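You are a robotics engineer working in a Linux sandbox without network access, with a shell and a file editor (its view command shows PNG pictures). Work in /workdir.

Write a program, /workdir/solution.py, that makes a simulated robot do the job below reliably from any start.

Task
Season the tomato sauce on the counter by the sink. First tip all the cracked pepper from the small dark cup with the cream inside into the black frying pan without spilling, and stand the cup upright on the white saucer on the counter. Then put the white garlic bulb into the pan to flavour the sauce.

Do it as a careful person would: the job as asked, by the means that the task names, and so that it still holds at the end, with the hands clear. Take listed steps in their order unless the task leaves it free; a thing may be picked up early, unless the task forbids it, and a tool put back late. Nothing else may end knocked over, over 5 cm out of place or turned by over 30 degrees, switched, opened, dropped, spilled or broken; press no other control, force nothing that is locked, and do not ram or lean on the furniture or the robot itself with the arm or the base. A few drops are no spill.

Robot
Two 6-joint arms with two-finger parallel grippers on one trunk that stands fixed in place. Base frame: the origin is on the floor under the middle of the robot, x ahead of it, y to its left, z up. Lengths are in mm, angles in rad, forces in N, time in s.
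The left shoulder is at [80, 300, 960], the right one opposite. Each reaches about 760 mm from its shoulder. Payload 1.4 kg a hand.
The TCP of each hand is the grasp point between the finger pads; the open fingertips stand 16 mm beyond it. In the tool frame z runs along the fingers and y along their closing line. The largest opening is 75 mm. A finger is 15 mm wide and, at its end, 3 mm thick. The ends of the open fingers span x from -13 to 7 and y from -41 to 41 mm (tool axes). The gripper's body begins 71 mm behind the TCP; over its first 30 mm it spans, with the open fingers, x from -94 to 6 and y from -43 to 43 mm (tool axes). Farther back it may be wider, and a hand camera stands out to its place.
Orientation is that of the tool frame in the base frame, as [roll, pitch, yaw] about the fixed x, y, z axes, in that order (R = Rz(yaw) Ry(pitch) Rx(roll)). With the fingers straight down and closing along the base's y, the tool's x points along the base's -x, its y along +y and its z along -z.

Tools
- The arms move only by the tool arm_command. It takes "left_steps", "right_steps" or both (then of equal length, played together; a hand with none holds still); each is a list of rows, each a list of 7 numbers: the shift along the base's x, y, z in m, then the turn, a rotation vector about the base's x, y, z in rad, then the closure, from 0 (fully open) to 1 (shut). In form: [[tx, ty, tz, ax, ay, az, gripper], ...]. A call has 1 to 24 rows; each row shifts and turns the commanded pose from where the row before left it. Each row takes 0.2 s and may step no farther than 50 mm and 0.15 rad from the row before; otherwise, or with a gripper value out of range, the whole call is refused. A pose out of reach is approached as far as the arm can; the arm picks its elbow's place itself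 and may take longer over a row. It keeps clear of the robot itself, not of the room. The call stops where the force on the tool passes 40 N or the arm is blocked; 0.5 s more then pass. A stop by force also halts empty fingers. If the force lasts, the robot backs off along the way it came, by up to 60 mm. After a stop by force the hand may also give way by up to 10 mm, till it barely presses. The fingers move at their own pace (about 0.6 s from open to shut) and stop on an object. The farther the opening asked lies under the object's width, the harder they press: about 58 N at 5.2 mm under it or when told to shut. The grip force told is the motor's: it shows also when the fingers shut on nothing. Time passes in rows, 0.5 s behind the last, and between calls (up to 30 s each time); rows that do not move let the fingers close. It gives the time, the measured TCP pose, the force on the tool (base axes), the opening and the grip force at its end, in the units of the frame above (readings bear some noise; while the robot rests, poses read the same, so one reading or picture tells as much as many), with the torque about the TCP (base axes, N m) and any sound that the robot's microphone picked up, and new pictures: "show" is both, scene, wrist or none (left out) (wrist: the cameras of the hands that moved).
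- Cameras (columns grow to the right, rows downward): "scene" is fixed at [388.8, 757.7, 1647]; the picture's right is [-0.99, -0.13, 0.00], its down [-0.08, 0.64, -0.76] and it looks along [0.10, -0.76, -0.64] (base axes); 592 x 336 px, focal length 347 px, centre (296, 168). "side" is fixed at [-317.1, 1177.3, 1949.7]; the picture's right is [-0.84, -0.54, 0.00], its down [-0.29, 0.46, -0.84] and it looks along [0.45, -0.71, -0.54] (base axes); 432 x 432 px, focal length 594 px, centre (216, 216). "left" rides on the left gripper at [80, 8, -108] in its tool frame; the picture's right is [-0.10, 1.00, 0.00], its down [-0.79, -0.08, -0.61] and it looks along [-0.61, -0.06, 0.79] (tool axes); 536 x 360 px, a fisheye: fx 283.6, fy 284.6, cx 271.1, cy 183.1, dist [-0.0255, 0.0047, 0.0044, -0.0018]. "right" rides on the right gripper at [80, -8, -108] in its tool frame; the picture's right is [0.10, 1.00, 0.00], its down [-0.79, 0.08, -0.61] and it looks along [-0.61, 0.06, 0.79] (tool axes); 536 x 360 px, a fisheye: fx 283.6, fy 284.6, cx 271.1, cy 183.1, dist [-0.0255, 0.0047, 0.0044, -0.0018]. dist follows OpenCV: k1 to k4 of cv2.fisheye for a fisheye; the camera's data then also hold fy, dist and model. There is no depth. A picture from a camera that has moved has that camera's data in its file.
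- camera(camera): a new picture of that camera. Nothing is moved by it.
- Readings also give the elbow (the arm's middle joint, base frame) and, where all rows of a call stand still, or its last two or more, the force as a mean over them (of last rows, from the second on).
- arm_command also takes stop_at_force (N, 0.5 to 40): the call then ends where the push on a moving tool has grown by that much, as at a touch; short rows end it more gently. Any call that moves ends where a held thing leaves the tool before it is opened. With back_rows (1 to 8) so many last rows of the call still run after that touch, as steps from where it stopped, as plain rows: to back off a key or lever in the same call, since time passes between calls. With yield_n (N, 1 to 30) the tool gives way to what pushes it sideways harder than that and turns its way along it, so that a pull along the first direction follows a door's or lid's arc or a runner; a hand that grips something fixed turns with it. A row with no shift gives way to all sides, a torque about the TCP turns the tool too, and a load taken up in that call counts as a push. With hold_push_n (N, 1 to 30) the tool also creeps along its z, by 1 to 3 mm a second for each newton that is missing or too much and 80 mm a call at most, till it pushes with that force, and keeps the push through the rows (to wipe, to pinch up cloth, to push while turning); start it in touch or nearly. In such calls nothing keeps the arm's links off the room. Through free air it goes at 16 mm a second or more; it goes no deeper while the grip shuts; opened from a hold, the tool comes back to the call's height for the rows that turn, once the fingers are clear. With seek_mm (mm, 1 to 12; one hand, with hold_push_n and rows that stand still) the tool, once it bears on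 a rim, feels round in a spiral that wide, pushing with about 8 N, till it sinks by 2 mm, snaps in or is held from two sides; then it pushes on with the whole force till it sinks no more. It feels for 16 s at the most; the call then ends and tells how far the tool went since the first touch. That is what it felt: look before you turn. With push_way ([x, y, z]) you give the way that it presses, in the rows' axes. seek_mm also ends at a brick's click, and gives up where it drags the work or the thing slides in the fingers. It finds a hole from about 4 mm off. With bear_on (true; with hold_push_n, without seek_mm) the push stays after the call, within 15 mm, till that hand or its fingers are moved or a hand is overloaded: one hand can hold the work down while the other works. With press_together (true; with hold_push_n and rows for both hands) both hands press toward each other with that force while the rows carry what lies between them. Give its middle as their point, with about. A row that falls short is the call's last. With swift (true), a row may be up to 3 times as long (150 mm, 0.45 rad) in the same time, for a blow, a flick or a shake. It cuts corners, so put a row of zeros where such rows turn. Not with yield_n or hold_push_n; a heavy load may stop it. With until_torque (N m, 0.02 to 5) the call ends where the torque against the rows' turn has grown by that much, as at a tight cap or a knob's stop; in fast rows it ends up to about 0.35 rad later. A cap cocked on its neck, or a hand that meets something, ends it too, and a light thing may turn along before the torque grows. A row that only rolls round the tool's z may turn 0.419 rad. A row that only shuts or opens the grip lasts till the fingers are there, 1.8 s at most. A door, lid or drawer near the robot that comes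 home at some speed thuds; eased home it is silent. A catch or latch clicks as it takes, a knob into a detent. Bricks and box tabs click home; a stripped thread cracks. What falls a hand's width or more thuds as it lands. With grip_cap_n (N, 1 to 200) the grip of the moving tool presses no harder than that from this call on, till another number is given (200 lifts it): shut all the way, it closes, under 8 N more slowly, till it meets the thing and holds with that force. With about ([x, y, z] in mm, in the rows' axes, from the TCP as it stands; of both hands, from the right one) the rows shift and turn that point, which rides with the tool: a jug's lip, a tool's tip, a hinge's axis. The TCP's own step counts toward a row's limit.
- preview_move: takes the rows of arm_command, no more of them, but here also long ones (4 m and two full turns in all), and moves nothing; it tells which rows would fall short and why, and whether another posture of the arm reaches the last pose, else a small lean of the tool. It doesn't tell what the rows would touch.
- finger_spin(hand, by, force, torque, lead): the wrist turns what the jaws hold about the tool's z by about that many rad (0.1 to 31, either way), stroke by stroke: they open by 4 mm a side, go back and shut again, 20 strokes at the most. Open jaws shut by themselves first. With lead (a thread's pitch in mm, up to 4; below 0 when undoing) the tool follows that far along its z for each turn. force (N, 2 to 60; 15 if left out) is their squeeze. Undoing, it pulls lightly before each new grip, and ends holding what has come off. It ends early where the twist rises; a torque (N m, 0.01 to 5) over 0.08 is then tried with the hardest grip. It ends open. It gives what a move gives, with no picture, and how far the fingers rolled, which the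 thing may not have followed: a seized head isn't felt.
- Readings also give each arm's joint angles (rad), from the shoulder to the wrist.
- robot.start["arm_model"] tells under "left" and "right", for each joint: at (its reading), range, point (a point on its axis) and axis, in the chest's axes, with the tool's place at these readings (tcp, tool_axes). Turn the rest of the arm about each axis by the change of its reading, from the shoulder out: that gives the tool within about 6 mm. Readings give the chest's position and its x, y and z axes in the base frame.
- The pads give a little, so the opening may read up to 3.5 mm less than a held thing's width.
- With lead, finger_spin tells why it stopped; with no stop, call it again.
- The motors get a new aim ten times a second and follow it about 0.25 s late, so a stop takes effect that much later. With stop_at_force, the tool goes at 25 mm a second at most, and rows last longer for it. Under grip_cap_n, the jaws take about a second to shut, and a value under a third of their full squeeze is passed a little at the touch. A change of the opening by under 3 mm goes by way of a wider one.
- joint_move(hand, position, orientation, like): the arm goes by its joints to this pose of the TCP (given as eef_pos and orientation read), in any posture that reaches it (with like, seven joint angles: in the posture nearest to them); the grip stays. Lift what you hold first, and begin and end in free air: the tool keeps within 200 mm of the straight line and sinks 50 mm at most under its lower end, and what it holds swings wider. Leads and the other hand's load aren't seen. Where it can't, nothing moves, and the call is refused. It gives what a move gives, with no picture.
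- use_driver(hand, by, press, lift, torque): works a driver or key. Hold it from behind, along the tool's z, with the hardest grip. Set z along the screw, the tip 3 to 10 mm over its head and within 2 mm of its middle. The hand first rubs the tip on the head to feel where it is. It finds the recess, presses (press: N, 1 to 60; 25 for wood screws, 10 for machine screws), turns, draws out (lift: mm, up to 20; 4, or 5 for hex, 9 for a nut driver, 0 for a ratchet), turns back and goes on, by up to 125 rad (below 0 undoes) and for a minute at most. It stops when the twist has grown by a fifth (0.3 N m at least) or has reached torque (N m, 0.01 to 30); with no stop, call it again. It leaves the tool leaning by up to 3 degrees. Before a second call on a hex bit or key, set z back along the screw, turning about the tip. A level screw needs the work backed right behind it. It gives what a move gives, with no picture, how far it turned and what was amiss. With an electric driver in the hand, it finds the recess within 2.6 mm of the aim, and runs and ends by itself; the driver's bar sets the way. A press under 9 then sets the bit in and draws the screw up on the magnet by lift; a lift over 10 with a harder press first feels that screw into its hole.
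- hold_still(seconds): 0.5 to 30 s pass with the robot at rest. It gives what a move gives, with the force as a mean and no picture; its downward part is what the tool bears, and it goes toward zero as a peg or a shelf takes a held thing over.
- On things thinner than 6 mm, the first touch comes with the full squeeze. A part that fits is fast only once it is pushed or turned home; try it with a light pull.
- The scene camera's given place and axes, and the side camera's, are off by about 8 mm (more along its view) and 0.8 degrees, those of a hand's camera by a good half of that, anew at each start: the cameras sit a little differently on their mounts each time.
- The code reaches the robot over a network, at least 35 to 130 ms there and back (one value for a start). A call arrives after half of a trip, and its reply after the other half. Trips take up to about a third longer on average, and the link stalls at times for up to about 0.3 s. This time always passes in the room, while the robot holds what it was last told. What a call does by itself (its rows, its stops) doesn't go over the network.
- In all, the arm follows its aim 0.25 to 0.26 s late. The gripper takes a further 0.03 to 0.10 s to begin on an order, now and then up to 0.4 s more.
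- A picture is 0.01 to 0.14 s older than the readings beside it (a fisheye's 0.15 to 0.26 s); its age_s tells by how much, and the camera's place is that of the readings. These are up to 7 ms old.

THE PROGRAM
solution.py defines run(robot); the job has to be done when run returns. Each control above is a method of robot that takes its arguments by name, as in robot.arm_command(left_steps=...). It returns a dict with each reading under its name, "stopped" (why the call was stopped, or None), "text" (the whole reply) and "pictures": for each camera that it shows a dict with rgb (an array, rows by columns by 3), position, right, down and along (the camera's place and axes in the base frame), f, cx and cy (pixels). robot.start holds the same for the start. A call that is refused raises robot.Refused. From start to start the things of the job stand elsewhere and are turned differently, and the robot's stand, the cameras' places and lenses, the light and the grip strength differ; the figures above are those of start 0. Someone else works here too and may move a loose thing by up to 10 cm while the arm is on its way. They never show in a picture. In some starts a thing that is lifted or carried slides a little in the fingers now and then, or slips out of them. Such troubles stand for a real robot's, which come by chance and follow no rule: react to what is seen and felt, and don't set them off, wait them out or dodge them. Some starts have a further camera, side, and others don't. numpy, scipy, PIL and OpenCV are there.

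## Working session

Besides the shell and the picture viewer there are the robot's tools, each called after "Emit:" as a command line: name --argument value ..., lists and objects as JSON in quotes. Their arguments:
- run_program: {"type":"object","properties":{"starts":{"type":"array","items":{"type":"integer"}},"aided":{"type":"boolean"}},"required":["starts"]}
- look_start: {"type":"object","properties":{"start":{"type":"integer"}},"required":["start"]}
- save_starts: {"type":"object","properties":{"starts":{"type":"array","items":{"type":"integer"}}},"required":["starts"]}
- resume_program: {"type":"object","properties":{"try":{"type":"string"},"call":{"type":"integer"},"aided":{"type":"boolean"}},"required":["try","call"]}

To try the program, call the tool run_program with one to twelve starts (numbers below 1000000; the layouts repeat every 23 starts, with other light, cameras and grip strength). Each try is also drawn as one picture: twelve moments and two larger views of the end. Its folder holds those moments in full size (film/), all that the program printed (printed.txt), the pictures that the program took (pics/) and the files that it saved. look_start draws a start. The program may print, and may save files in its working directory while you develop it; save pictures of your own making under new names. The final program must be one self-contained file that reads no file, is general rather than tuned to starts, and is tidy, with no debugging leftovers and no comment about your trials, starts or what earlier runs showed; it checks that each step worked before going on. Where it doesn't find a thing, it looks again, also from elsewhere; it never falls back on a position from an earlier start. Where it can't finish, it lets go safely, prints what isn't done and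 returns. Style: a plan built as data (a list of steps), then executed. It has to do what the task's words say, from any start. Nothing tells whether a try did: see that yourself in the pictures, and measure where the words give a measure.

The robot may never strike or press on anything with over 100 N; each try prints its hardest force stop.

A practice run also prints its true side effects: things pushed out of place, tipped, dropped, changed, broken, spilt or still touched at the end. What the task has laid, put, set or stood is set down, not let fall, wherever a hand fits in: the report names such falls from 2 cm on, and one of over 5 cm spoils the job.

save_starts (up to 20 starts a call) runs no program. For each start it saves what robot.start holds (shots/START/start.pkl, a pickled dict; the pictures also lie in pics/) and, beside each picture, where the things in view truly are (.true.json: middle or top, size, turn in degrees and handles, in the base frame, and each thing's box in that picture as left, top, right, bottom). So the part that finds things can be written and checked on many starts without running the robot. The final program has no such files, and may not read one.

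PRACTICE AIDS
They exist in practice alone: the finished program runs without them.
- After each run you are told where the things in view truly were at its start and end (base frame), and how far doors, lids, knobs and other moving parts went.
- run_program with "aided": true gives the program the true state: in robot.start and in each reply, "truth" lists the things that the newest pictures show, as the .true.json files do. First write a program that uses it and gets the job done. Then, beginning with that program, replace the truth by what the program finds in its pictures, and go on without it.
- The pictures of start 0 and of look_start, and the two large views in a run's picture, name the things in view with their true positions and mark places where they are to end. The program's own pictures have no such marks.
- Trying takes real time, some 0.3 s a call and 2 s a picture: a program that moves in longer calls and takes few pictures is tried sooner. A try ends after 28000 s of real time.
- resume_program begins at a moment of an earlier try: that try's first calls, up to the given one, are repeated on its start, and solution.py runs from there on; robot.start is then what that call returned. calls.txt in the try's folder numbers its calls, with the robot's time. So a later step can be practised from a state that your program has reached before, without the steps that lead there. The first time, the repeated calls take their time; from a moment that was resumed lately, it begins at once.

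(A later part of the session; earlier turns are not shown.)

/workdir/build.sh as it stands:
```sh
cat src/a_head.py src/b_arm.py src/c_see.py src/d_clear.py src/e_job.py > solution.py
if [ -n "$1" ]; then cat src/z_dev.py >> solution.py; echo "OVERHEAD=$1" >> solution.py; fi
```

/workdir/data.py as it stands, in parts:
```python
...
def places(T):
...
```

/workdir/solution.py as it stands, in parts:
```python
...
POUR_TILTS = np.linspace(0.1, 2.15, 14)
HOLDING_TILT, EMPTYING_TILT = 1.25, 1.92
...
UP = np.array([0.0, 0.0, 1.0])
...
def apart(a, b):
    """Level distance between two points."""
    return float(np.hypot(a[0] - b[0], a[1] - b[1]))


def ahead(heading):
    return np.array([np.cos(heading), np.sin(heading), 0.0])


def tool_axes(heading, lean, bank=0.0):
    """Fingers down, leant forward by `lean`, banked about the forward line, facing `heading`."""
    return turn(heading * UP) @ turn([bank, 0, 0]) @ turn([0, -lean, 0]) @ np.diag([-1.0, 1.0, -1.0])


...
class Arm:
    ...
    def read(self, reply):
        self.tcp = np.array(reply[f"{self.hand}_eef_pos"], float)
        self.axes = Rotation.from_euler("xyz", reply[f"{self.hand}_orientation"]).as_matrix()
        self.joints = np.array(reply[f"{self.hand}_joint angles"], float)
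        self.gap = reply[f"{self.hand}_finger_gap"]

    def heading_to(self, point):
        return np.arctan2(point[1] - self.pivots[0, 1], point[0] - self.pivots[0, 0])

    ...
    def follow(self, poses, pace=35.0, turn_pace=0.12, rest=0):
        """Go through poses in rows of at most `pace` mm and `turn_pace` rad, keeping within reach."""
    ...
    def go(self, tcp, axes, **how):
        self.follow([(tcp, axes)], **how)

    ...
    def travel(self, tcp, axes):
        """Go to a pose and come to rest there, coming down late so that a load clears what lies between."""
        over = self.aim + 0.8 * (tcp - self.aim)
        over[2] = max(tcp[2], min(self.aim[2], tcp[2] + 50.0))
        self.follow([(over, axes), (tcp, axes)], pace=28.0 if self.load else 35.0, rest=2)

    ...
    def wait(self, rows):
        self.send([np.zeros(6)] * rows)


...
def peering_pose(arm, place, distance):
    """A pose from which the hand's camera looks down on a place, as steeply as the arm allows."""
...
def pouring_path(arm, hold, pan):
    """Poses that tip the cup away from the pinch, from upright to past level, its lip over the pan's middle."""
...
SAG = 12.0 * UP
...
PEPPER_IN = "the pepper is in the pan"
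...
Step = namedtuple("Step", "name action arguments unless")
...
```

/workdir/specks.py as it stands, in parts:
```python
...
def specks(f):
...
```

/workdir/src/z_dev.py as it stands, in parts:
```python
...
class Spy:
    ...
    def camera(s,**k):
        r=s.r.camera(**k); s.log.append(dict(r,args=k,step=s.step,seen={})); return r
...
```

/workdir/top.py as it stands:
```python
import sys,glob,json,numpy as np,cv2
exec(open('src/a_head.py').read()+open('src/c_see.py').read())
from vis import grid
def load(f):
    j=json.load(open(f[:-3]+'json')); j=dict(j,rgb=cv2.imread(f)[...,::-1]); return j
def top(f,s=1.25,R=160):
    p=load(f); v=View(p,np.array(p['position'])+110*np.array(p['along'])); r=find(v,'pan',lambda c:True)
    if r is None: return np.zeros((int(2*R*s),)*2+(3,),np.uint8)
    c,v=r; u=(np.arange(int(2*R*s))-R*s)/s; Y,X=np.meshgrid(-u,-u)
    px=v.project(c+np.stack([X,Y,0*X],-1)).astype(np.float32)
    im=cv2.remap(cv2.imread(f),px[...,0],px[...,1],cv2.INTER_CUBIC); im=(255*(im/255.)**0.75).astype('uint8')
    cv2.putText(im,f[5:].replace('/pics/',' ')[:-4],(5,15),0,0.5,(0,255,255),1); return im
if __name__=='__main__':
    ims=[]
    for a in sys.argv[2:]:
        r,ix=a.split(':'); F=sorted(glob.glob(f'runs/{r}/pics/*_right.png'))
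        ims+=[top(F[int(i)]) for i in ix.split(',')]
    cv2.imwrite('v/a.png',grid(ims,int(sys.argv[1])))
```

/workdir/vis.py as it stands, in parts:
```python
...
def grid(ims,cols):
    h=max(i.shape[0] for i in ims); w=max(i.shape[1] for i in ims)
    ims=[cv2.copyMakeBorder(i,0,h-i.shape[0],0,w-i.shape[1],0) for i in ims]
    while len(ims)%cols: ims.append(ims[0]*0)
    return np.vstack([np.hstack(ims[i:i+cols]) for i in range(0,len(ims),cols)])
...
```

View /workdir/v/a.png

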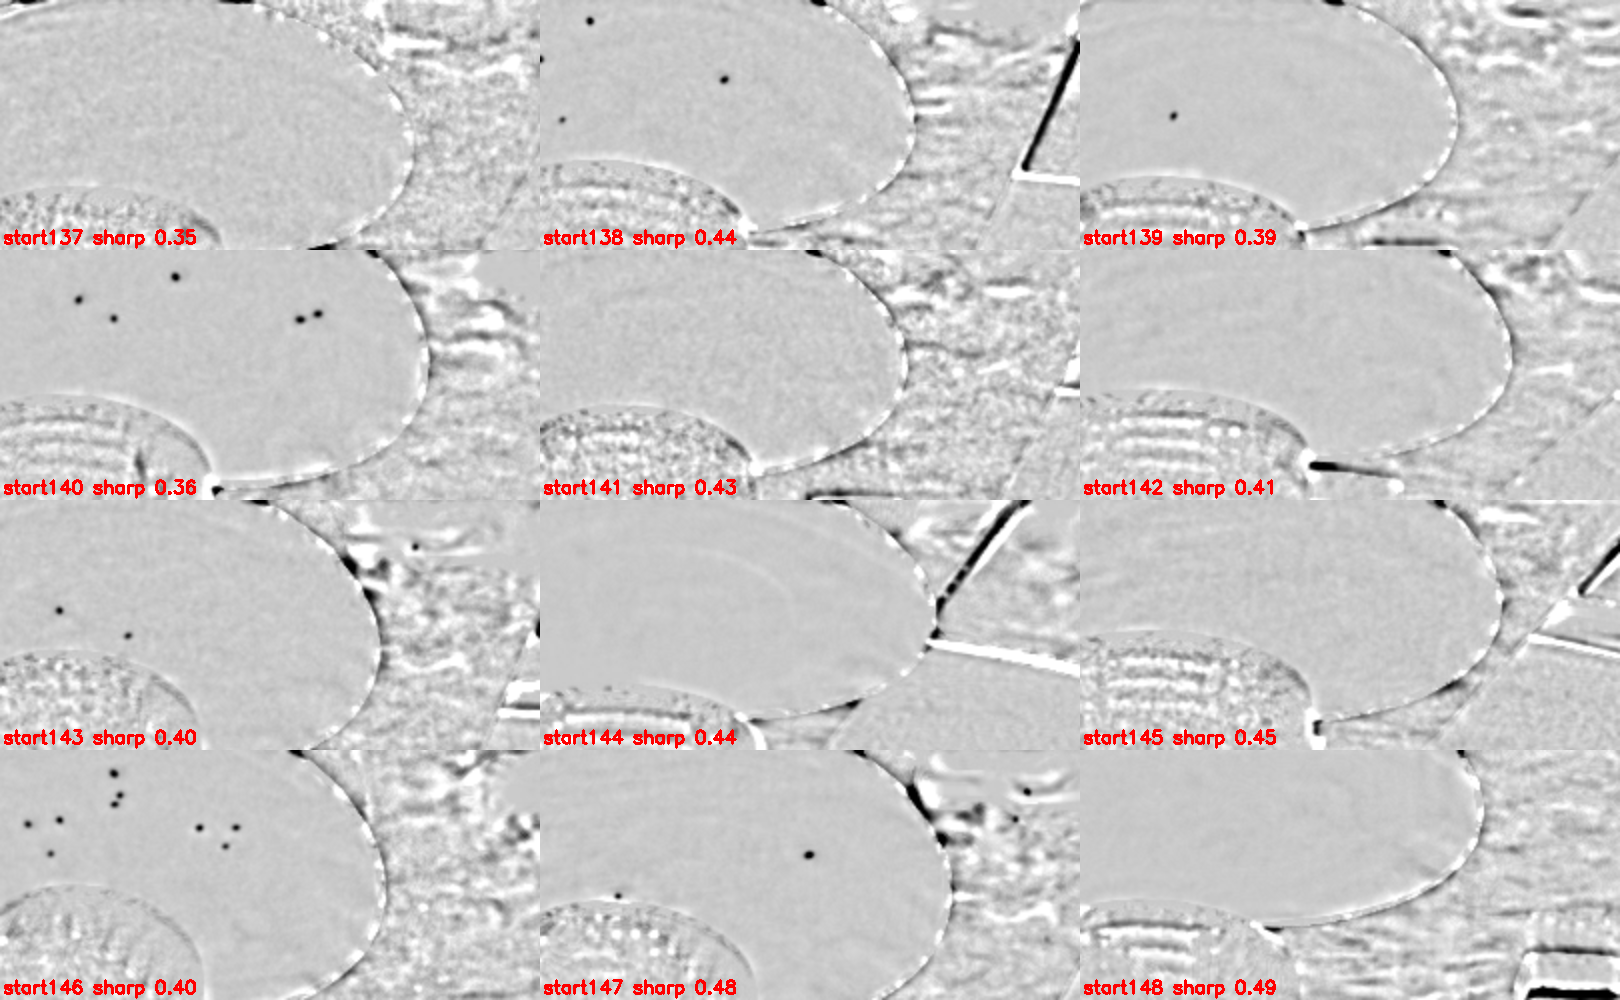

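```bash
cd /workdir && tail -25 runs/013_start120/solution.py; cat runs/013_start120/printed.txt | head; python - <<'EOF'
import pickle
for r in ('013_start120','008_start0','008_start46'):
    log=pickle.load(open(f'/workdir/runs/{r}/log.pkl','rb')); last=None
    for l in log:
        for t in l.get('truth',[]):
            if t['name']=='frying pan' and (t['centre'],t['yaw'])!=last: last=(t['centre'],t['yaw']); print(r,l.get('time_s'),last)
EOF
python - <<'EOF'
import json,glob
for s in range(23):
    T={t['name']:t for f in glob.glob(f'/workdir/shots/{s}/pics/*.true.json') for t in json.load(open(f))['things']}
    print(s,[int(v) for v in T['pepper cup']['centre'][:2]],[int(T['frying pan']['centre'][0]-100),int(T['frying pan']['centre'][1]+70)],[int(v) for v in T['saucer']['centre'][:2]],end=' | ')
EOF
```

```text
PLAN=[_named(s) for s in PLAN]
_run=run
def run(robot):
    spy=Spy(robot); G=globals()
    def logged(name,f):
        def g(*a):
            r=f(*a); last=next(l for l in spy.log[::-1] if 'seen' in l)
            last['seen'][a[1] if name=='find' else name]=r if r is None else tuple(r) if name=='find_hold' else r[0] if name=='find' else r; return r
        return g
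    old={n:G[n] for n in('find','find_hold','find_sponge','find_wall','pepper_share')}
    for n,f in old.items(): G[n]=logged(n,f)
    NEIGHBOURS.update(cup=('sponge',find_sponge),garlic=('wall',find_wall))
    try: _run(spy)
    finally: G.update(old); pickle.dump(spy.log,open('log.pkl','wb'))
OVERHEAD=0

def run(robot):
    spy=Spy(robot); job=Job(spy)
    try:
        job.locate("left","cup","saucer"); job.locate("right","pan")
        spy.step='pick'; job.pick_cup(); spy.step='back'; job.put_back('left'); job.regroup(); job.locate("left","cup"); spy.step='pick'; job.pick_cup()
        old=pouring_path
        globals()['pouring_path']=lambda a,h,p: old(a,h,p+[0,140,15])
        spy.step='pour'; job.pour(); job.view(job.right); job.stand_cup(); job.check_cup(); job.clear('left')
    finally: pickle.dump(spy.log,open('log.pkl','wb'))
013_start120 0.0 ([690.0, -106.0, 928.0], -35.0)
008_start0 0.0 ([655.0, -170.0, 928.0], -35.0)
008_start46 0.0 ([655.0, -170.0, 928.0], -35.0)
0 [636, 183] [555, -100] [460, 248] | 1 [660, 208] [590, -12] [510, 258] | 2 [597, 177] [527, -100] [447, 170] | 3 [610, 175] [540, -45] [460, 225] | 4 [724, 221] [613, -50] [481, 289] | 5 [660, 184] [590, -36] [510, 234] | 6 [648, 233] [579, -50] [456, 344] | 7 [723, 229] [608, -50] [489, 319] | 8 [594, 190] [490, -92] [410, 178] | 9 [660, 176] [590, -44] [510, 226] | 10 [538, 214] [454, -100] [374, 170] | 11 [660, 283] [590, 63] [510, 333] | 12 [679, 93] [540, -175] [448, 227] | 13 [699, 225] [553, -50] [465, 335] | 14 [592, 295] [496, 0] [416, 270] | 15 [560, 235] [485, -50] [405, 220] | 16 [629, 120] [559, -100] [538, 288] | 17 [682, 70] [612, -150] [462, 219] | 18 [628, 221] [540, -78] [460, 192] | 19 [634, 178] [530, -100] [450, 170] | 20 [578, 170] [508, -50] [457, 350] | 21 [720, 170] [650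, -50] [479, 311] | 22 [732, 183] [559, -100] [470, 237] | 
```

```bash
cd /workdir && cat > src/x_pours.py <<'EOF'

_ST={}
_CUPS=[(636,183),(660,208),(597,177),(610,175),(724,221),(660,184),(648,233),(723,229),(594,190),(660,176),(538,214),(660,283),(679,93),(699,225),(592,295),(560,235),(629,120),(682,70),(628,221),(634,178),(578,170),(720,170),(732,183)]
def _pour(self):
    arm, pan = self.left, self.places["pan"]; V=dict(dict(off=(0,0,0),pace=0.035,sweep=(0,0,0),pause=0),**_ST['v']); print(V)
    self.right.go(np.array([280.,-250,1100]),tool_axes(0.3,0.55),rest=0)
    path = [(tcp + SAG, axes) for tcp, axes in pouring_path(arm, self.hold, pan+V['off'])]
    path = [(tcp+np.array(V['sweep'])*np.interp(t,[1.65,2.15],[-.5,.5])+V['off'][2]*UP*np.interp(t,[.8,1.5],[0,1]),axes) for (tcp,axes),t in zip(path,POUR_TILTS)]
    brink = int(np.searchsorted(POUR_TILTS, HOLDING_TILT))
    arm.travel(*path[0])
    arm.follow(path[1:brink], pace=25.0, rest=1)
    arm.follow(path[brink:brink+2], pace=20.0, turn_pace=0.035)
    arm.follow(path[brink+2:], pace=20.0, turn_pace=V['pace'], rest=4)
    self.robot.camera(camera='right')
    arm.follow(path[-2::-1])
    self.done.add(PEPPER_IN)
def _watch(self):
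    s=self.places["saucer"]
    self.left.go(*peering_pose(self.left, s+60*ahead(self.left.heading_to(s)), 125.0))
    self.right.go(*peering_pose(self.right, self.places["pan"]+[10,0,0], 95.0), rest=2)
    self.robot.camera(camera='right'); self.left.wait(5); self.robot.camera(camera='right'); self.robot.camera(camera='left')
PLAN=[s._replace(action=_pour) if s.name.startswith('tip') else s for s in PLAN][:5]+[Step('watch',_watch,(),set())]
del PLAN[3]
ATTEMPTS=1
_run2=run
def run(robot):
    c=[t for t in robot.start['truth'] if t['name']=='pepper cup'][0]['centre']
    _ST['v']=_VAR[int(np.argmin([apart(c,k) for k in _CUPS]))]; _run2(robot)
GOALS=()
EOF
sh build.sh 0; cat src/x_pours.py >> solution.py; cat >> solution.py <<'EOF'
_VAR={8:dict(off=(0,-115,0)),5:dict(off=(0,-115,0)),10:dict(off=(0,-115,0)),14:dict(pace=0.01),2:dict(pace=0.01),19:dict(sweep=(0,-130,0),off=(0,-30,0)),3:dict(sweep=(0,-130,0),off=(0,-30,0))}
EOF
cat > res.py <<'EOF'
import sys,glob,cv2,numpy as np
from specks import specks
from vis import grid
ims=[]
for r in sorted(glob.glob('runs/'+sys.argv[1]+'_*')):
    L=sorted(glob.glob(r+'/pics/*_left.png'))[-1]; R=sorted(glob.glob(r+'/pics/*_right.png'))[-1]; s=specks(L)
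    print(r[5:],s and s[:2],open(r+'/printed.txt').read().split('\n')[0])
    a=cv2.resize((255*(cv2.imread(R)[:200,110:410]/255.)**.8).astype('uint8'),None,fx=1.75,fy=1.75,interpolation=cv2.INTER_CUBIC)
    g=cv2.GaussianBlur(cv2.imread(L)[...,1].astype(np.float32),(0,0),.8); bg=cv2.medianBlur(g.astype(np.uint8),11).astype(np.float32)
    b=np.zeros((350,260,3),np.uint8); b[:200]=np.clip(60+.7*bg+700*(g-bg)/(bg+40),0,255).astype(np.uint8)[:200,140:400,None]
    cv2.putText(b,f'{r[9:]}: {s and s[0]}',(3,243),0,0.7,(0,255,255),2); ims.append(np.hstack([a,b]))
cv2.imwrite('v/a.png',grid(ims,2))
EOF
```

```text
(no output)
```

Emit:
run_program --starts '[146,120,125,129,140,134,118]' --aided true

```text
start 146: the program ran to its end; ended at 51 s after 28 calls; force stops 0; side effects: pepper cup is still touched; picture: runs/024_start146/film.png
truly, at the start (base frame, mm): pepper cup middle [594.0, 190.0, 895.0], turned 127.0 degrees; frying pan middle [590.0, -162.0, 928.0], turned -35.0 degrees; saucer middle [410.0, 178.0, 882.0], turned -90.0 degrees; garlic bulb middle [470.0, -302.0, 896.0], turned -90.0 degrees; dishwasher start button middle [312.0, -280.0, 751.0], slid to -0.0 (shut 0.0, open 2.0)
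truly, at the end (base frame, mm): pepper cup middle [428.0, 132.0, 991.0], turned 129.0 degrees; frying pan middle [590.0, -162.0, 928.0], turned -35.0 degrees; saucer middle [410.0, 178.0, 882.0], turned -90.0 degrees; garlic bulb middle [470.0, -302.0, 896.0], turned -90.0 degrees; sponge middle [650.0, 330.0, 886.0]; dish soap pump middle [840.0, 138.0, 1045.0], slid to -0.0 (shut 0.0, open 13.0); dish soap bottle middle [850.0, 138.0, 941.0], turned -90.0 degrees
truly, parts that move: dishwasher start button slides from 0 (shut) to 2 (open) mm: -0 at the start, -0 to -0 on the way, -0 at the end; dishwasher power button slides from 0 (shut) to 2 (open) mm: -0 at the start, -0 to -0 on the way, -0 at the end; dishwasher program dial turns from 0 (shut) to 240 (open) degrees: 0 at the start, 0 to 0 on the way, 0 at the end; dish soap pump slides from 0 (shut) to 13 (open) mm: -0 at the start, -0 to -0 on the way, -0 at the end
{'off': (0, -115, 0), 'pace': 0.035, 'sweep': (0, 0, 0), 'pause': 0}

start 120: the program ran to its end; ended at 56 s after 30 calls; force stops 0; side effects: pepper cup is still touched; picture: runs/024_start120/film.png
truly, at the start (base frame, mm): pepper cup middle [660.0, 184.0, 895.0], turned -90.0 degrees; frying pan middle [690.0, -106.0, 928.0], turned -35.0 degrees; saucer middle [510.0, 234.0, 882.0], turned -90.0 degrees; garlic bulb middle [580.0, -263.0, 896.0], turned -90.0 degrees; dishwasher start button middle [412.0, -330.0, 751.0], slid to -0.0 (shut 0.0, open 2.0); dishwasher program dial middle [403.0, -50.0, 757.0], turned to 0.0 degrees (shut 0.0, open 240.0); dishwasher power button middle [412.0, 10.0, 751.0], slid to -0.0 (shut 0.0, open 2.0); sponge middle [750.0, 280.0, 886.0]
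truly, at the end (base frame, mm): pepper cup middle [513.0, 196.0, 982.0], turned -89.0 degrees; frying pan middle [690.0, -106.0, 928.0], turned -35.0 degrees; saucer middle [510.0, 234.0, 882.0], turned -90.0 degrees; garlic bulb middle [580.0, -263.0, 896.0], turned -90.0 degrees; sponge middle [750.0, 280.0, 886.0]; dish soap pump middle [940.0, 194.0, 1045.0], slid to -0.0 (shut 0.0, open 13.0); dish soap bottle middle [950.0, 194.0, 941.0], turned -90.0 degrees
truly, parts that move: dishwasher start button slides from 0 (shut) to 2 (open) mm: -0 at the start, -0 to -0 on the way, -0 at the end; dishwasher program dial turns from 0 (shut) to 240 (open) degrees: 0 at the start, 0 to 0 on the way, 0 at the end; dishwasher power button slides from 0 (shut) to 2 (open) mm: -0 at the start, -0 to -0 on the way, -0 at the end; dish soap pump slides from 0 (shut) to 13 (open) mm: -0 at the start, -0 to -0 on the way, -0 at the end
{'off': (0, -115, 0), 'pace': 0.035, 'sweep': (0, 0, 0), 'pause': 0}

start 125: the program ran to its end; ended at 52 s after 28 calls; force stops 0; side effects: pepper cup is still touched; picture: runs/024_start125/film.png
truly, at the start (base frame, mm): pepper cup middle [538.0, 214.0, 895.0], turned -87.0 degrees; frying pan middle [554.0, -170.0, 928.0], turned -35.0 degrees; saucer middle [374.0, 170.0, 882.0], turned -90.0 degrees; garlic bulb middle [434.0, -310.0, 896.0], turned -90.0 degrees; sponge middle [650.0, 280.0, 886.0]; dishwasher program dial middle [303.0, -50.0, 757.0], turned to 0.0 degrees (shut 0.0, open 240.0)
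truly, at the end (base frame, mm): pepper cup middle [398.0, 124.0, 993.0], turned -103.0 degrees; frying pan middle [554.0, -170.0, 928.0], turned -35.0 degrees; saucer middle [374.0, 170.0, 882.0], turned -90.0 degrees; garlic bulb middle [434.0, -310.0, 896.0], turned -90.0 degrees; sponge middle [650.0, 280.0, 886.0]; dish soap pump middle [804.0, 130.0, 1045.0], slid to -0.0 (shut 0.0, open 13.0); dish soap bottle middle [814.0, 130.0, 941.0], turned -90.0 degrees
truly, parts that move: dishwasher program dial turns from 0 (shut) to 240 (open) degrees: 0 at the start, 0 to 0 on the way, 0 at the end; dish soap pump slides from 0 (shut) to 13 (open) mm: -0 at the start, -0 to -0 on the way, -0 at the end; dishwasher start button slides from 0 (shut) to 2 (open) mm: -0 at the start, -0 to -0 on the way, -0 at the end; dishwasher power button slides from 0 (shut) to 2 (open) mm: -0 at the start, -0 to -0 on the way, -0 at the end
{'off': (0, -115, 0), 'pace': 0.035, 'sweep': (0, 0, 0), 'pause': 0}

start 129: the program ran to its end; ended at 66 s after 32 calls; force stops 0; side effects: pepper cup is still touched; picture: runs/024_start129/film.png
truly, at the start (base frame, mm): pepper cup middle [592.0, 295.0, 895.0], turned 6.0 degrees; frying pan middle [596.0, -70.0, 928.0], turned -35.0 degrees; saucer middle [416.0, 270.0, 882.0], turned -90.0 degrees; garlic bulb middle [476.0, -210.0, 896.0], turned -90.0 degrees; dishwasher start button middle [362.0, -230.0, 751.0], slid to -0.0 (shut 0.0, open 2.0); dishwasher power button middle [362.0, 110.0, 751.0], slid to -0.0 (shut 0.0, open 2.0); dishwasher program dial middle [353.0, 50.0, 757.0], turned to 0.0 degrees (shut 0.0, open 240.0); lower oven mode dial middle [334.0, -529.0, 989.0], turned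 to 0.0 degrees (shut 0.0, open 270.0); sponge middle [700.0, 380.0, 886.0]
truly, at the end (base frame, mm): pepper cup middle [442.0, 238.0, 995.0], turned 10.0 degrees; frying pan middle [596.0, -70.0, 928.0], turned -35.0 degrees; saucer middle [416.0, 270.0, 882.0], turned -90.0 degrees; garlic bulb middle [476.0, -210.0, 896.0], turned -90.0 degrees; dishwasher program dial middle [353.0, 50.0, 757.0], turned to 0.0 degrees (shut 0.0, open 240.0); sponge middle [700.0, 380.0, 886.0]; dish soap pump middle [846.0, 230.0, 1045.0], slid to -0.0 (shut 0.0, open 13.0); dish soap bottle middle [856.0, 230.0, 941.0], turned -90.0 degrees
truly, parts that move: dishwasher start button slides from 0 (shut) to 2 (open) mm: -0 at the start, -0 to -0 on the way, -0 at the end; dishwasher power button slides from 0 (shut) to 2 (open) mm: -0 at the start, -0 to -0 on the way, -0 at the end; dishwasher program dial turns from 0 (shut) to 240 (open) degrees: 0 at the start, 0 to 0 on the way, 0 at the end; lower oven mode dial turns from 0 (shut) to 270 (open) degrees: 0 at the start, 0 to 0 on the way, 0 at the end; dish soap pump slides from 0 (shut) to 13 (open) mm: -0 at the start, -0 to -0 on the way, -0 at the end
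{'off': (0, 0, 0), 'pace': 0.01, 'sweep': (0, 0, 0), 'pause': 0}

start 140: the program ran to its end; ended at 65 s after 32 calls; force stops 0; side effects: pepper cup is still touched; picture: runs/024_start140/film.png
truly, at the start (base frame, mm): pepper cup middle [597.0, 177.0, 895.0], turned 101.0 degrees; frying pan middle [627.0, -170.0, 928.0], turned -35.0 degrees; saucer middle [447.0, 170.0, 882.0], turned -90.0 degrees; garlic bulb middle [507.0, -310.0, 896.0], turned -90.0 degrees; dishwasher start button middle [412.0, -330.0, 751.0], slid to -0.0 (shut 0.0, open 2.0); dishwasher program dial middle [403.0, -50.0, 757.0], turned to 0.0 degrees (shut 0.0, open 240.0); dishwasher power button middle [412.0, 10.0, 751.0], slid to -0.0 (shut 0.0, open 2.0); lower oven mode dial middle [384.0, -629.0, 989.0], turned to 0.0 degrees (shut 0.0, open 270.0); sponge middle [750.0, 280.0, 886.0]
truly, at the end (base frame, mm): pepper cup middle [461.0, 123.0, 986.0], turned 106.0 degrees; frying pan middle [627.0, -170.0, 928.0], turned -35.0 degrees; saucer middle [447.0, 170.0, 882.0], turned -90.0 degrees; garlic bulb middle [507.0, -310.0, 896.0], turned -90.0 degrees; dishwasher program dial middle [403.0, -50.0, 757.0], turned to 0.0 degrees (shut 0.0, open 240.0); sponge middle [750.0, 280.0, 886.0]; dish soap pump middle [877.0, 130.0, 1045.0], slid to -0.0 (shut 0.0, open 13.0); dish soap bottle middle [887.0, 130.0, 941.0], turned -90.0 degrees
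truly, parts that move: dishwasher start button slides from 0 (shut) to 2 (open) mm: -0 at the start, -0 to -0 on the way, -0 at the end; dishwasher program dial turns from 0 (shut) to 240 (open) degrees: 0 at the start, 0 to 0 on the way, 0 at the end; dishwasher power button slides from 0 (shut) to 2 (open) mm: -0 at the start, -0 to -0 on the way, -0 at the end; lower oven mode dial turns from 0 (shut) to 270 (open) degrees: 0 at the start, 0 to 0 on the way, 0 at the end; dish soap pump slides from 0 (shut) to 13 (open) mm: -0 at the start, -0 to -0 on the way, -0 at the end
{'off': (0, 0, 0), 'pace': 0.01, 'sweep': (0, 0, 0), 'pause': 0}

start 134: the program ran to its end; ended at 53 s after 30 calls; force stops 0; side effects: pepper cup is still touched; picture: runs/024_start134/film.png
truly, at the start (base frame, mm): pepper cup middle [634.0, 178.0, 895.0], turned 165.0 degrees; frying pan middle [630.0, -170.0, 928.0], turned -35.0 degrees; saucer middle [450.0, 170.0, 882.0], turned -90.0 degrees; garlic bulb middle [510.0, -310.0, 896.0], turned -90.0 degrees; dishwasher start button middle [412.0, -330.0, 751.0], slid to -0.0 (shut 0.0, open 2.0); dishwasher program dial middle [403.0, -50.0, 757.0], turned to 0.0 degrees (shut 0.0, open 240.0); dishwasher power button middle [412.0, 10.0, 751.0], slid to -0.0 (shut 0.0, open 2.0); sponge middle [750.0, 280.0, 886.0]
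truly, at the end (base frame, mm): pepper cup middle [459.0, 147.0, 982.0], turned 162.0 degrees; frying pan middle [630.0, -170.0, 928.0], turned -35.0 degrees; saucer middle [450.0, 170.0, 882.0], turned -90.0 degrees; garlic bulb middle [510.0, -310.0, 896.0], turned -90.0 degrees; dishwasher program dial middle [403.0, -50.0, 757.0], turned to 0.0 degrees (shut 0.0, open 240.0); sponge middle [750.0, 280.0, 886.0]; dish soap pump middle [880.0, 130.0, 1045.0], slid to -0.0 (shut 0.0, open 13.0); dish soap bottle middle [890.0, 130.0, 941.0], turned -90.0 degrees
truly, parts that move: dishwasher start button slides from 0 (shut) to 2 (open) mm: -0 at the start, -0 to -0 on the way, -0 at the end; dishwasher program dial turns from 0 (shut) to 240 (open) degrees: 0 at the start, 0 to 0 on the way, 0 at the end; dishwasher power button slides from 0 (shut) to 2 (open) mm: -0 at the start, -0 to -0 on the way, -0 at the end; dish soap pump slides from 0 (shut) to 13 (open) mm: -0 at the start, -0 to -0 on the way, -0 at the end
{'off': (0, -30, 0), 'pace': 0.035, 'sweep': (0, -130, 0), 'pause': 0}

start 118: the program ran to its end; ended at 38 s after 27 calls; force stops 0; side effects: none; picture: runs/024_start118/film.png
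truly, at the start (base frame, mm): pepper cup middle [610.0, 175.0, 895.0], turned -90.0 degrees; frying pan middle [640.0, -115.0, 928.0], turned -35.0 degrees; saucer middle [460.0, 225.0, 882.0], turned -90.0 degrees; garlic bulb middle [525.0, -264.0, 896.0], turned -90.0 degrees; dishwasher start button middle [362.0, -330.0, 751.0], slid to -0.0 (shut 0.0, open 2.0); dishwasher program dial middle [353.0, -50.0, 757.0], turned to 0.0 degrees (shut 0.0, open 240.0); dishwasher power button middle [362.0, 10.0, 751.0], slid to -0.0 (shut 0.0, open 2.0); sponge middle [700.0, 280.0, 886.0]
truly, at the end (base frame, mm): pepper cup middle [614.0, 173.0, 895.0], turned -78.0 degrees; frying pan middle [640.0, -115.0, 928.0], turned -35.0 degrees; saucer middle [460.0, 225.0, 882.0], turned -90.0 degrees; garlic bulb middle [525.0, -264.0, 896.0], turned -90.0 degrees; dishwasher start button middle [362.0, -330.0, 751.0], slid to -0.0 (shut 0.0, open 2.0); dishwasher program dial middle [353.0, -50.0, 757.0], turned to 0.0 degrees (shut 0.0, open 240.0); dishwasher power button middle [362.0, 10.0, 751.0], slid to -0.0 (shut 0.0, open 2.0); sponge middle [700.0, 280.0, 886.0]
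truly, parts that move: dishwasher start button slides from 0 (shut) to 2 (open) mm: -0 at the start, -0 to -0 on the way, -0 at the end; dishwasher program dial turns from 0 (shut) to 240 (open) degrees: 0 at the start, 0 to 0 on the way, 0 at the end; dishwasher power button slides from 0 (shut) to 2 (open) mm: -0 at the start, -0 to -0 on the way, -0 at the end; dish soap pump slides from 0 (shut) to 13 (open) mm: -0 at the start, -0 to -0 on the way, -0 at the end
Could not pick up the cup: the cup slid down to the fingertips.
```

```bash
cd /workdir && sh build.sh; python res.py 024; python lips.py 24
```

```text
024_start118 None Could not pick up the cup: the cup slid down to the fingertips.
024_start120 (0, 21205) {'off': (0, -115, 0), 'pace': 0.035, 'sweep': (0, 0, 0), 'pause': 0}
024_start125 (3, 21987) {'off': (0, -115, 0), 'pace': 0.035, 'sweep': (0, 0, 0), 'pause': 0}
024_start129 (0, 16445) {'off': (0, 0, 0), 'pace': 0.01, 'sweep': (0, 0, 0), 'pause': 0}
024_start134 (1, 17163) {'off': (0, -30, 0), 'pace': 0.035, 'sweep': (0, -130, 0), 'pause': 0}
024_start140 (5, 20520) {'off': (0, 0, 0), 'pace': 0.01, 'sweep': (0, 0, 0), 'pause': 0}
024_start146 (0, 20179) {'off': (0, -115, 0), 'pace': 0.035, 'sweep': (0, 0, 0), 'pause': 0}
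0 024_start120 [  -4. -110.   87.] 2.03 True [ -14. -100.   38.] 1.4 5.5
0 024_start129 [-12.   9. 125.] 2.1 True [-13.  11. 107.] 2.03 3.4
0 024_start146 [-17. -92. 115.] 2.05 True [-20. -88.  59.] 1.4 5.4
1 024_start134 [ 16. -86.  97.] 2.07 True [ 16. -86.  97.] 2.07 1.2
3 024_start125 [-29. -95. 134.] 2.07 True [-20. -92.  81.] 1.45 5.4
5 024_start140 [-19.  15. 123.] 2.09 True [-19.  15. 120.] 2.07 1.8
```

View /workdir/v/a.png

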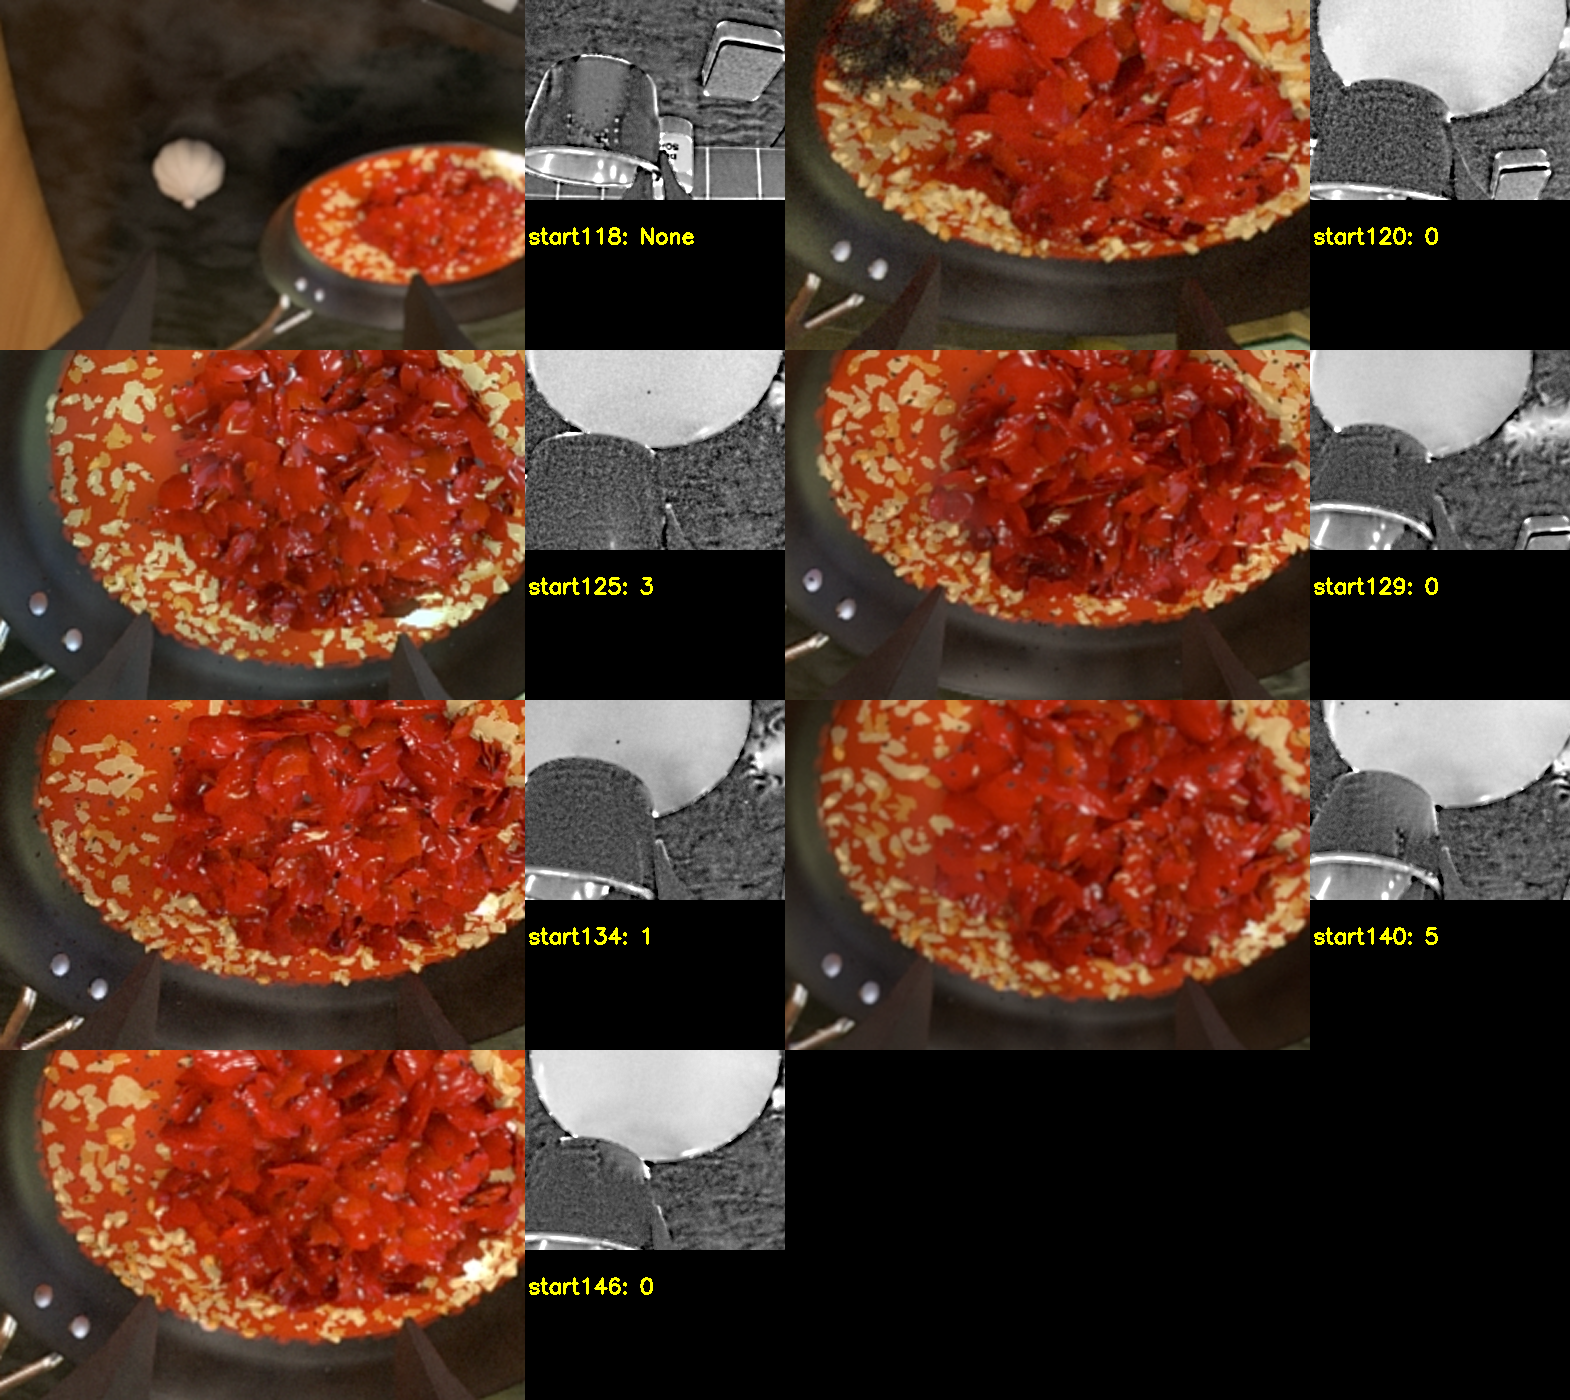

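```bash
cd /workdir && python - <<'EOF'
import glob,cv2
from vis import grid
ims=[]
for r,ix in (('146',(3,4,5)),('147',(3,4,5))):
    F=sorted(glob.glob(f'runs/023_start{r}/pics/*_left.png'))[5:]
    for i in ix:
        im=cv2.imread(F[i])[:270,:400]; im=(255*(im/255.)**0.7).astype('uint8')
        im=cv2.resize(im,None,fx=2,fy=2,interpolation=cv2.INTER_CUBIC); cv2.putText(im,r+' '+F[i][-12:-9],(5,20),0,0.6,(0,255,255),2); ims.append(im)
cv2.imwrite('v/a.png',grid([ims[i] for i in (0,3,1,4,2,5)],2))
EOF
```

```text
(no output)
```

View /workdir/v/a.png

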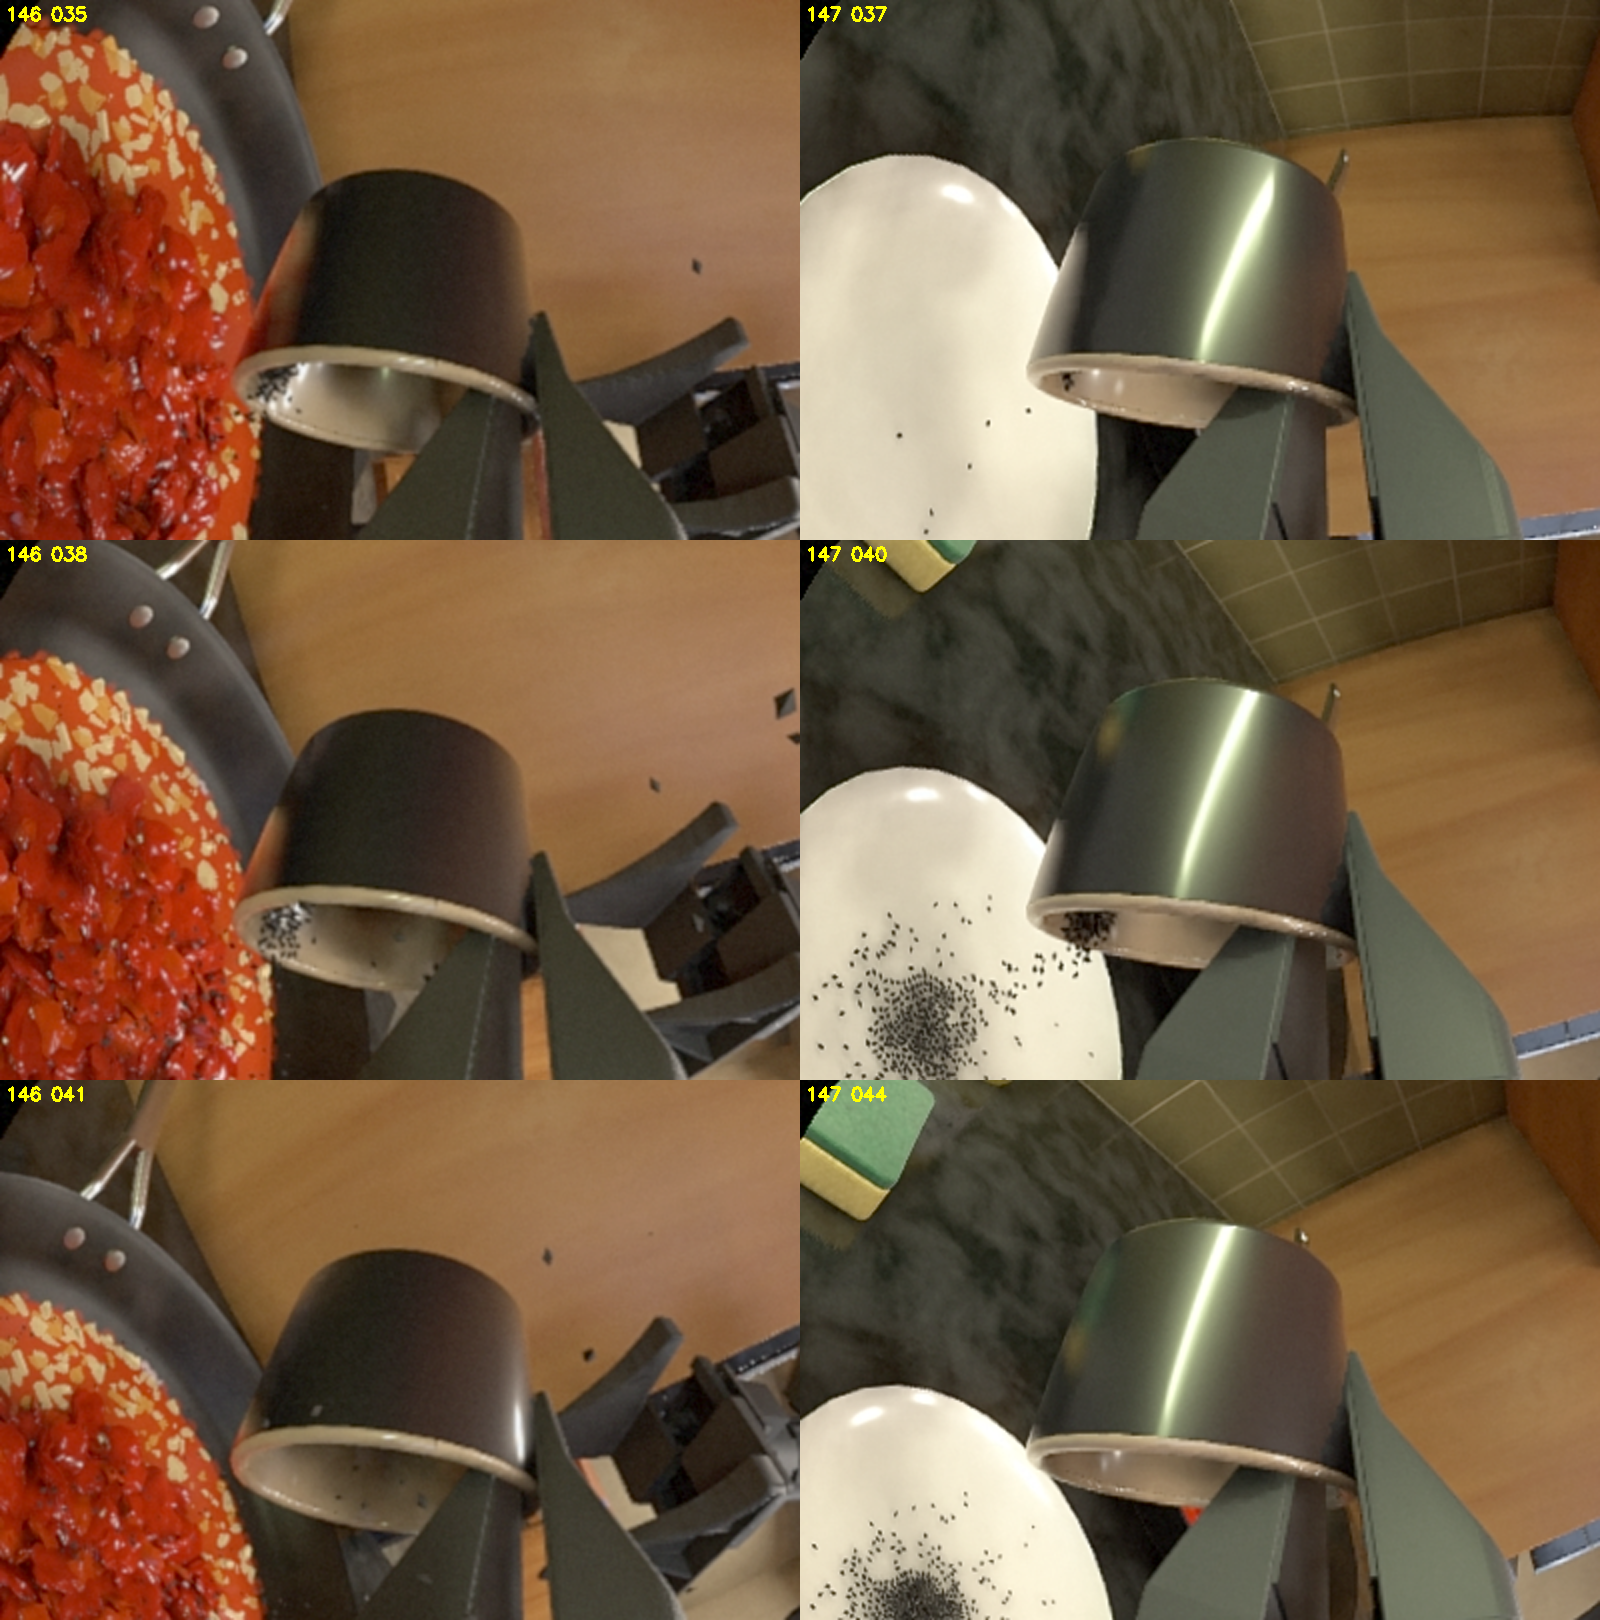

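```bash
cd /workdir && cat > alltop.py <<'EOF'
from top import *
import pickle,os,re
from multiprocessing import Pool
def one(r):
    F=sorted(glob.glob(r+'/pics/*.png')); k=int(r[5:8])
    Ls=[f for f in F if f.endswith('left.png')]; Rs=[f for f in F if f.endswith('right.png')]
    from specks import specks
    hov=[f for f in Ls[4:] if specks(f)]
    after=[f for f in Rs if hov and f>hov[0]]
    if not after: return None
    im=top(after[0],s=0.8,R=125).copy(); im[:18]=0; cv2.putText(im,r[6:].replace('_start','/'),(3,14),0,0.55,(0,255,255),1); return im
if __name__=='__main__':
    cv2.setNumThreads(1)
    R=[r for r in sorted(glob.glob('runs/*')) if int(r[5:8]) in (5,6,8,9,10,14,22)]
    ims=[i for i in Pool().map(one,R) if i is not None]; print(len(ims))
    cv2.imwrite('v/a.png',grid(ims,9))
EOF
python alltop.py
```

```text
55
```

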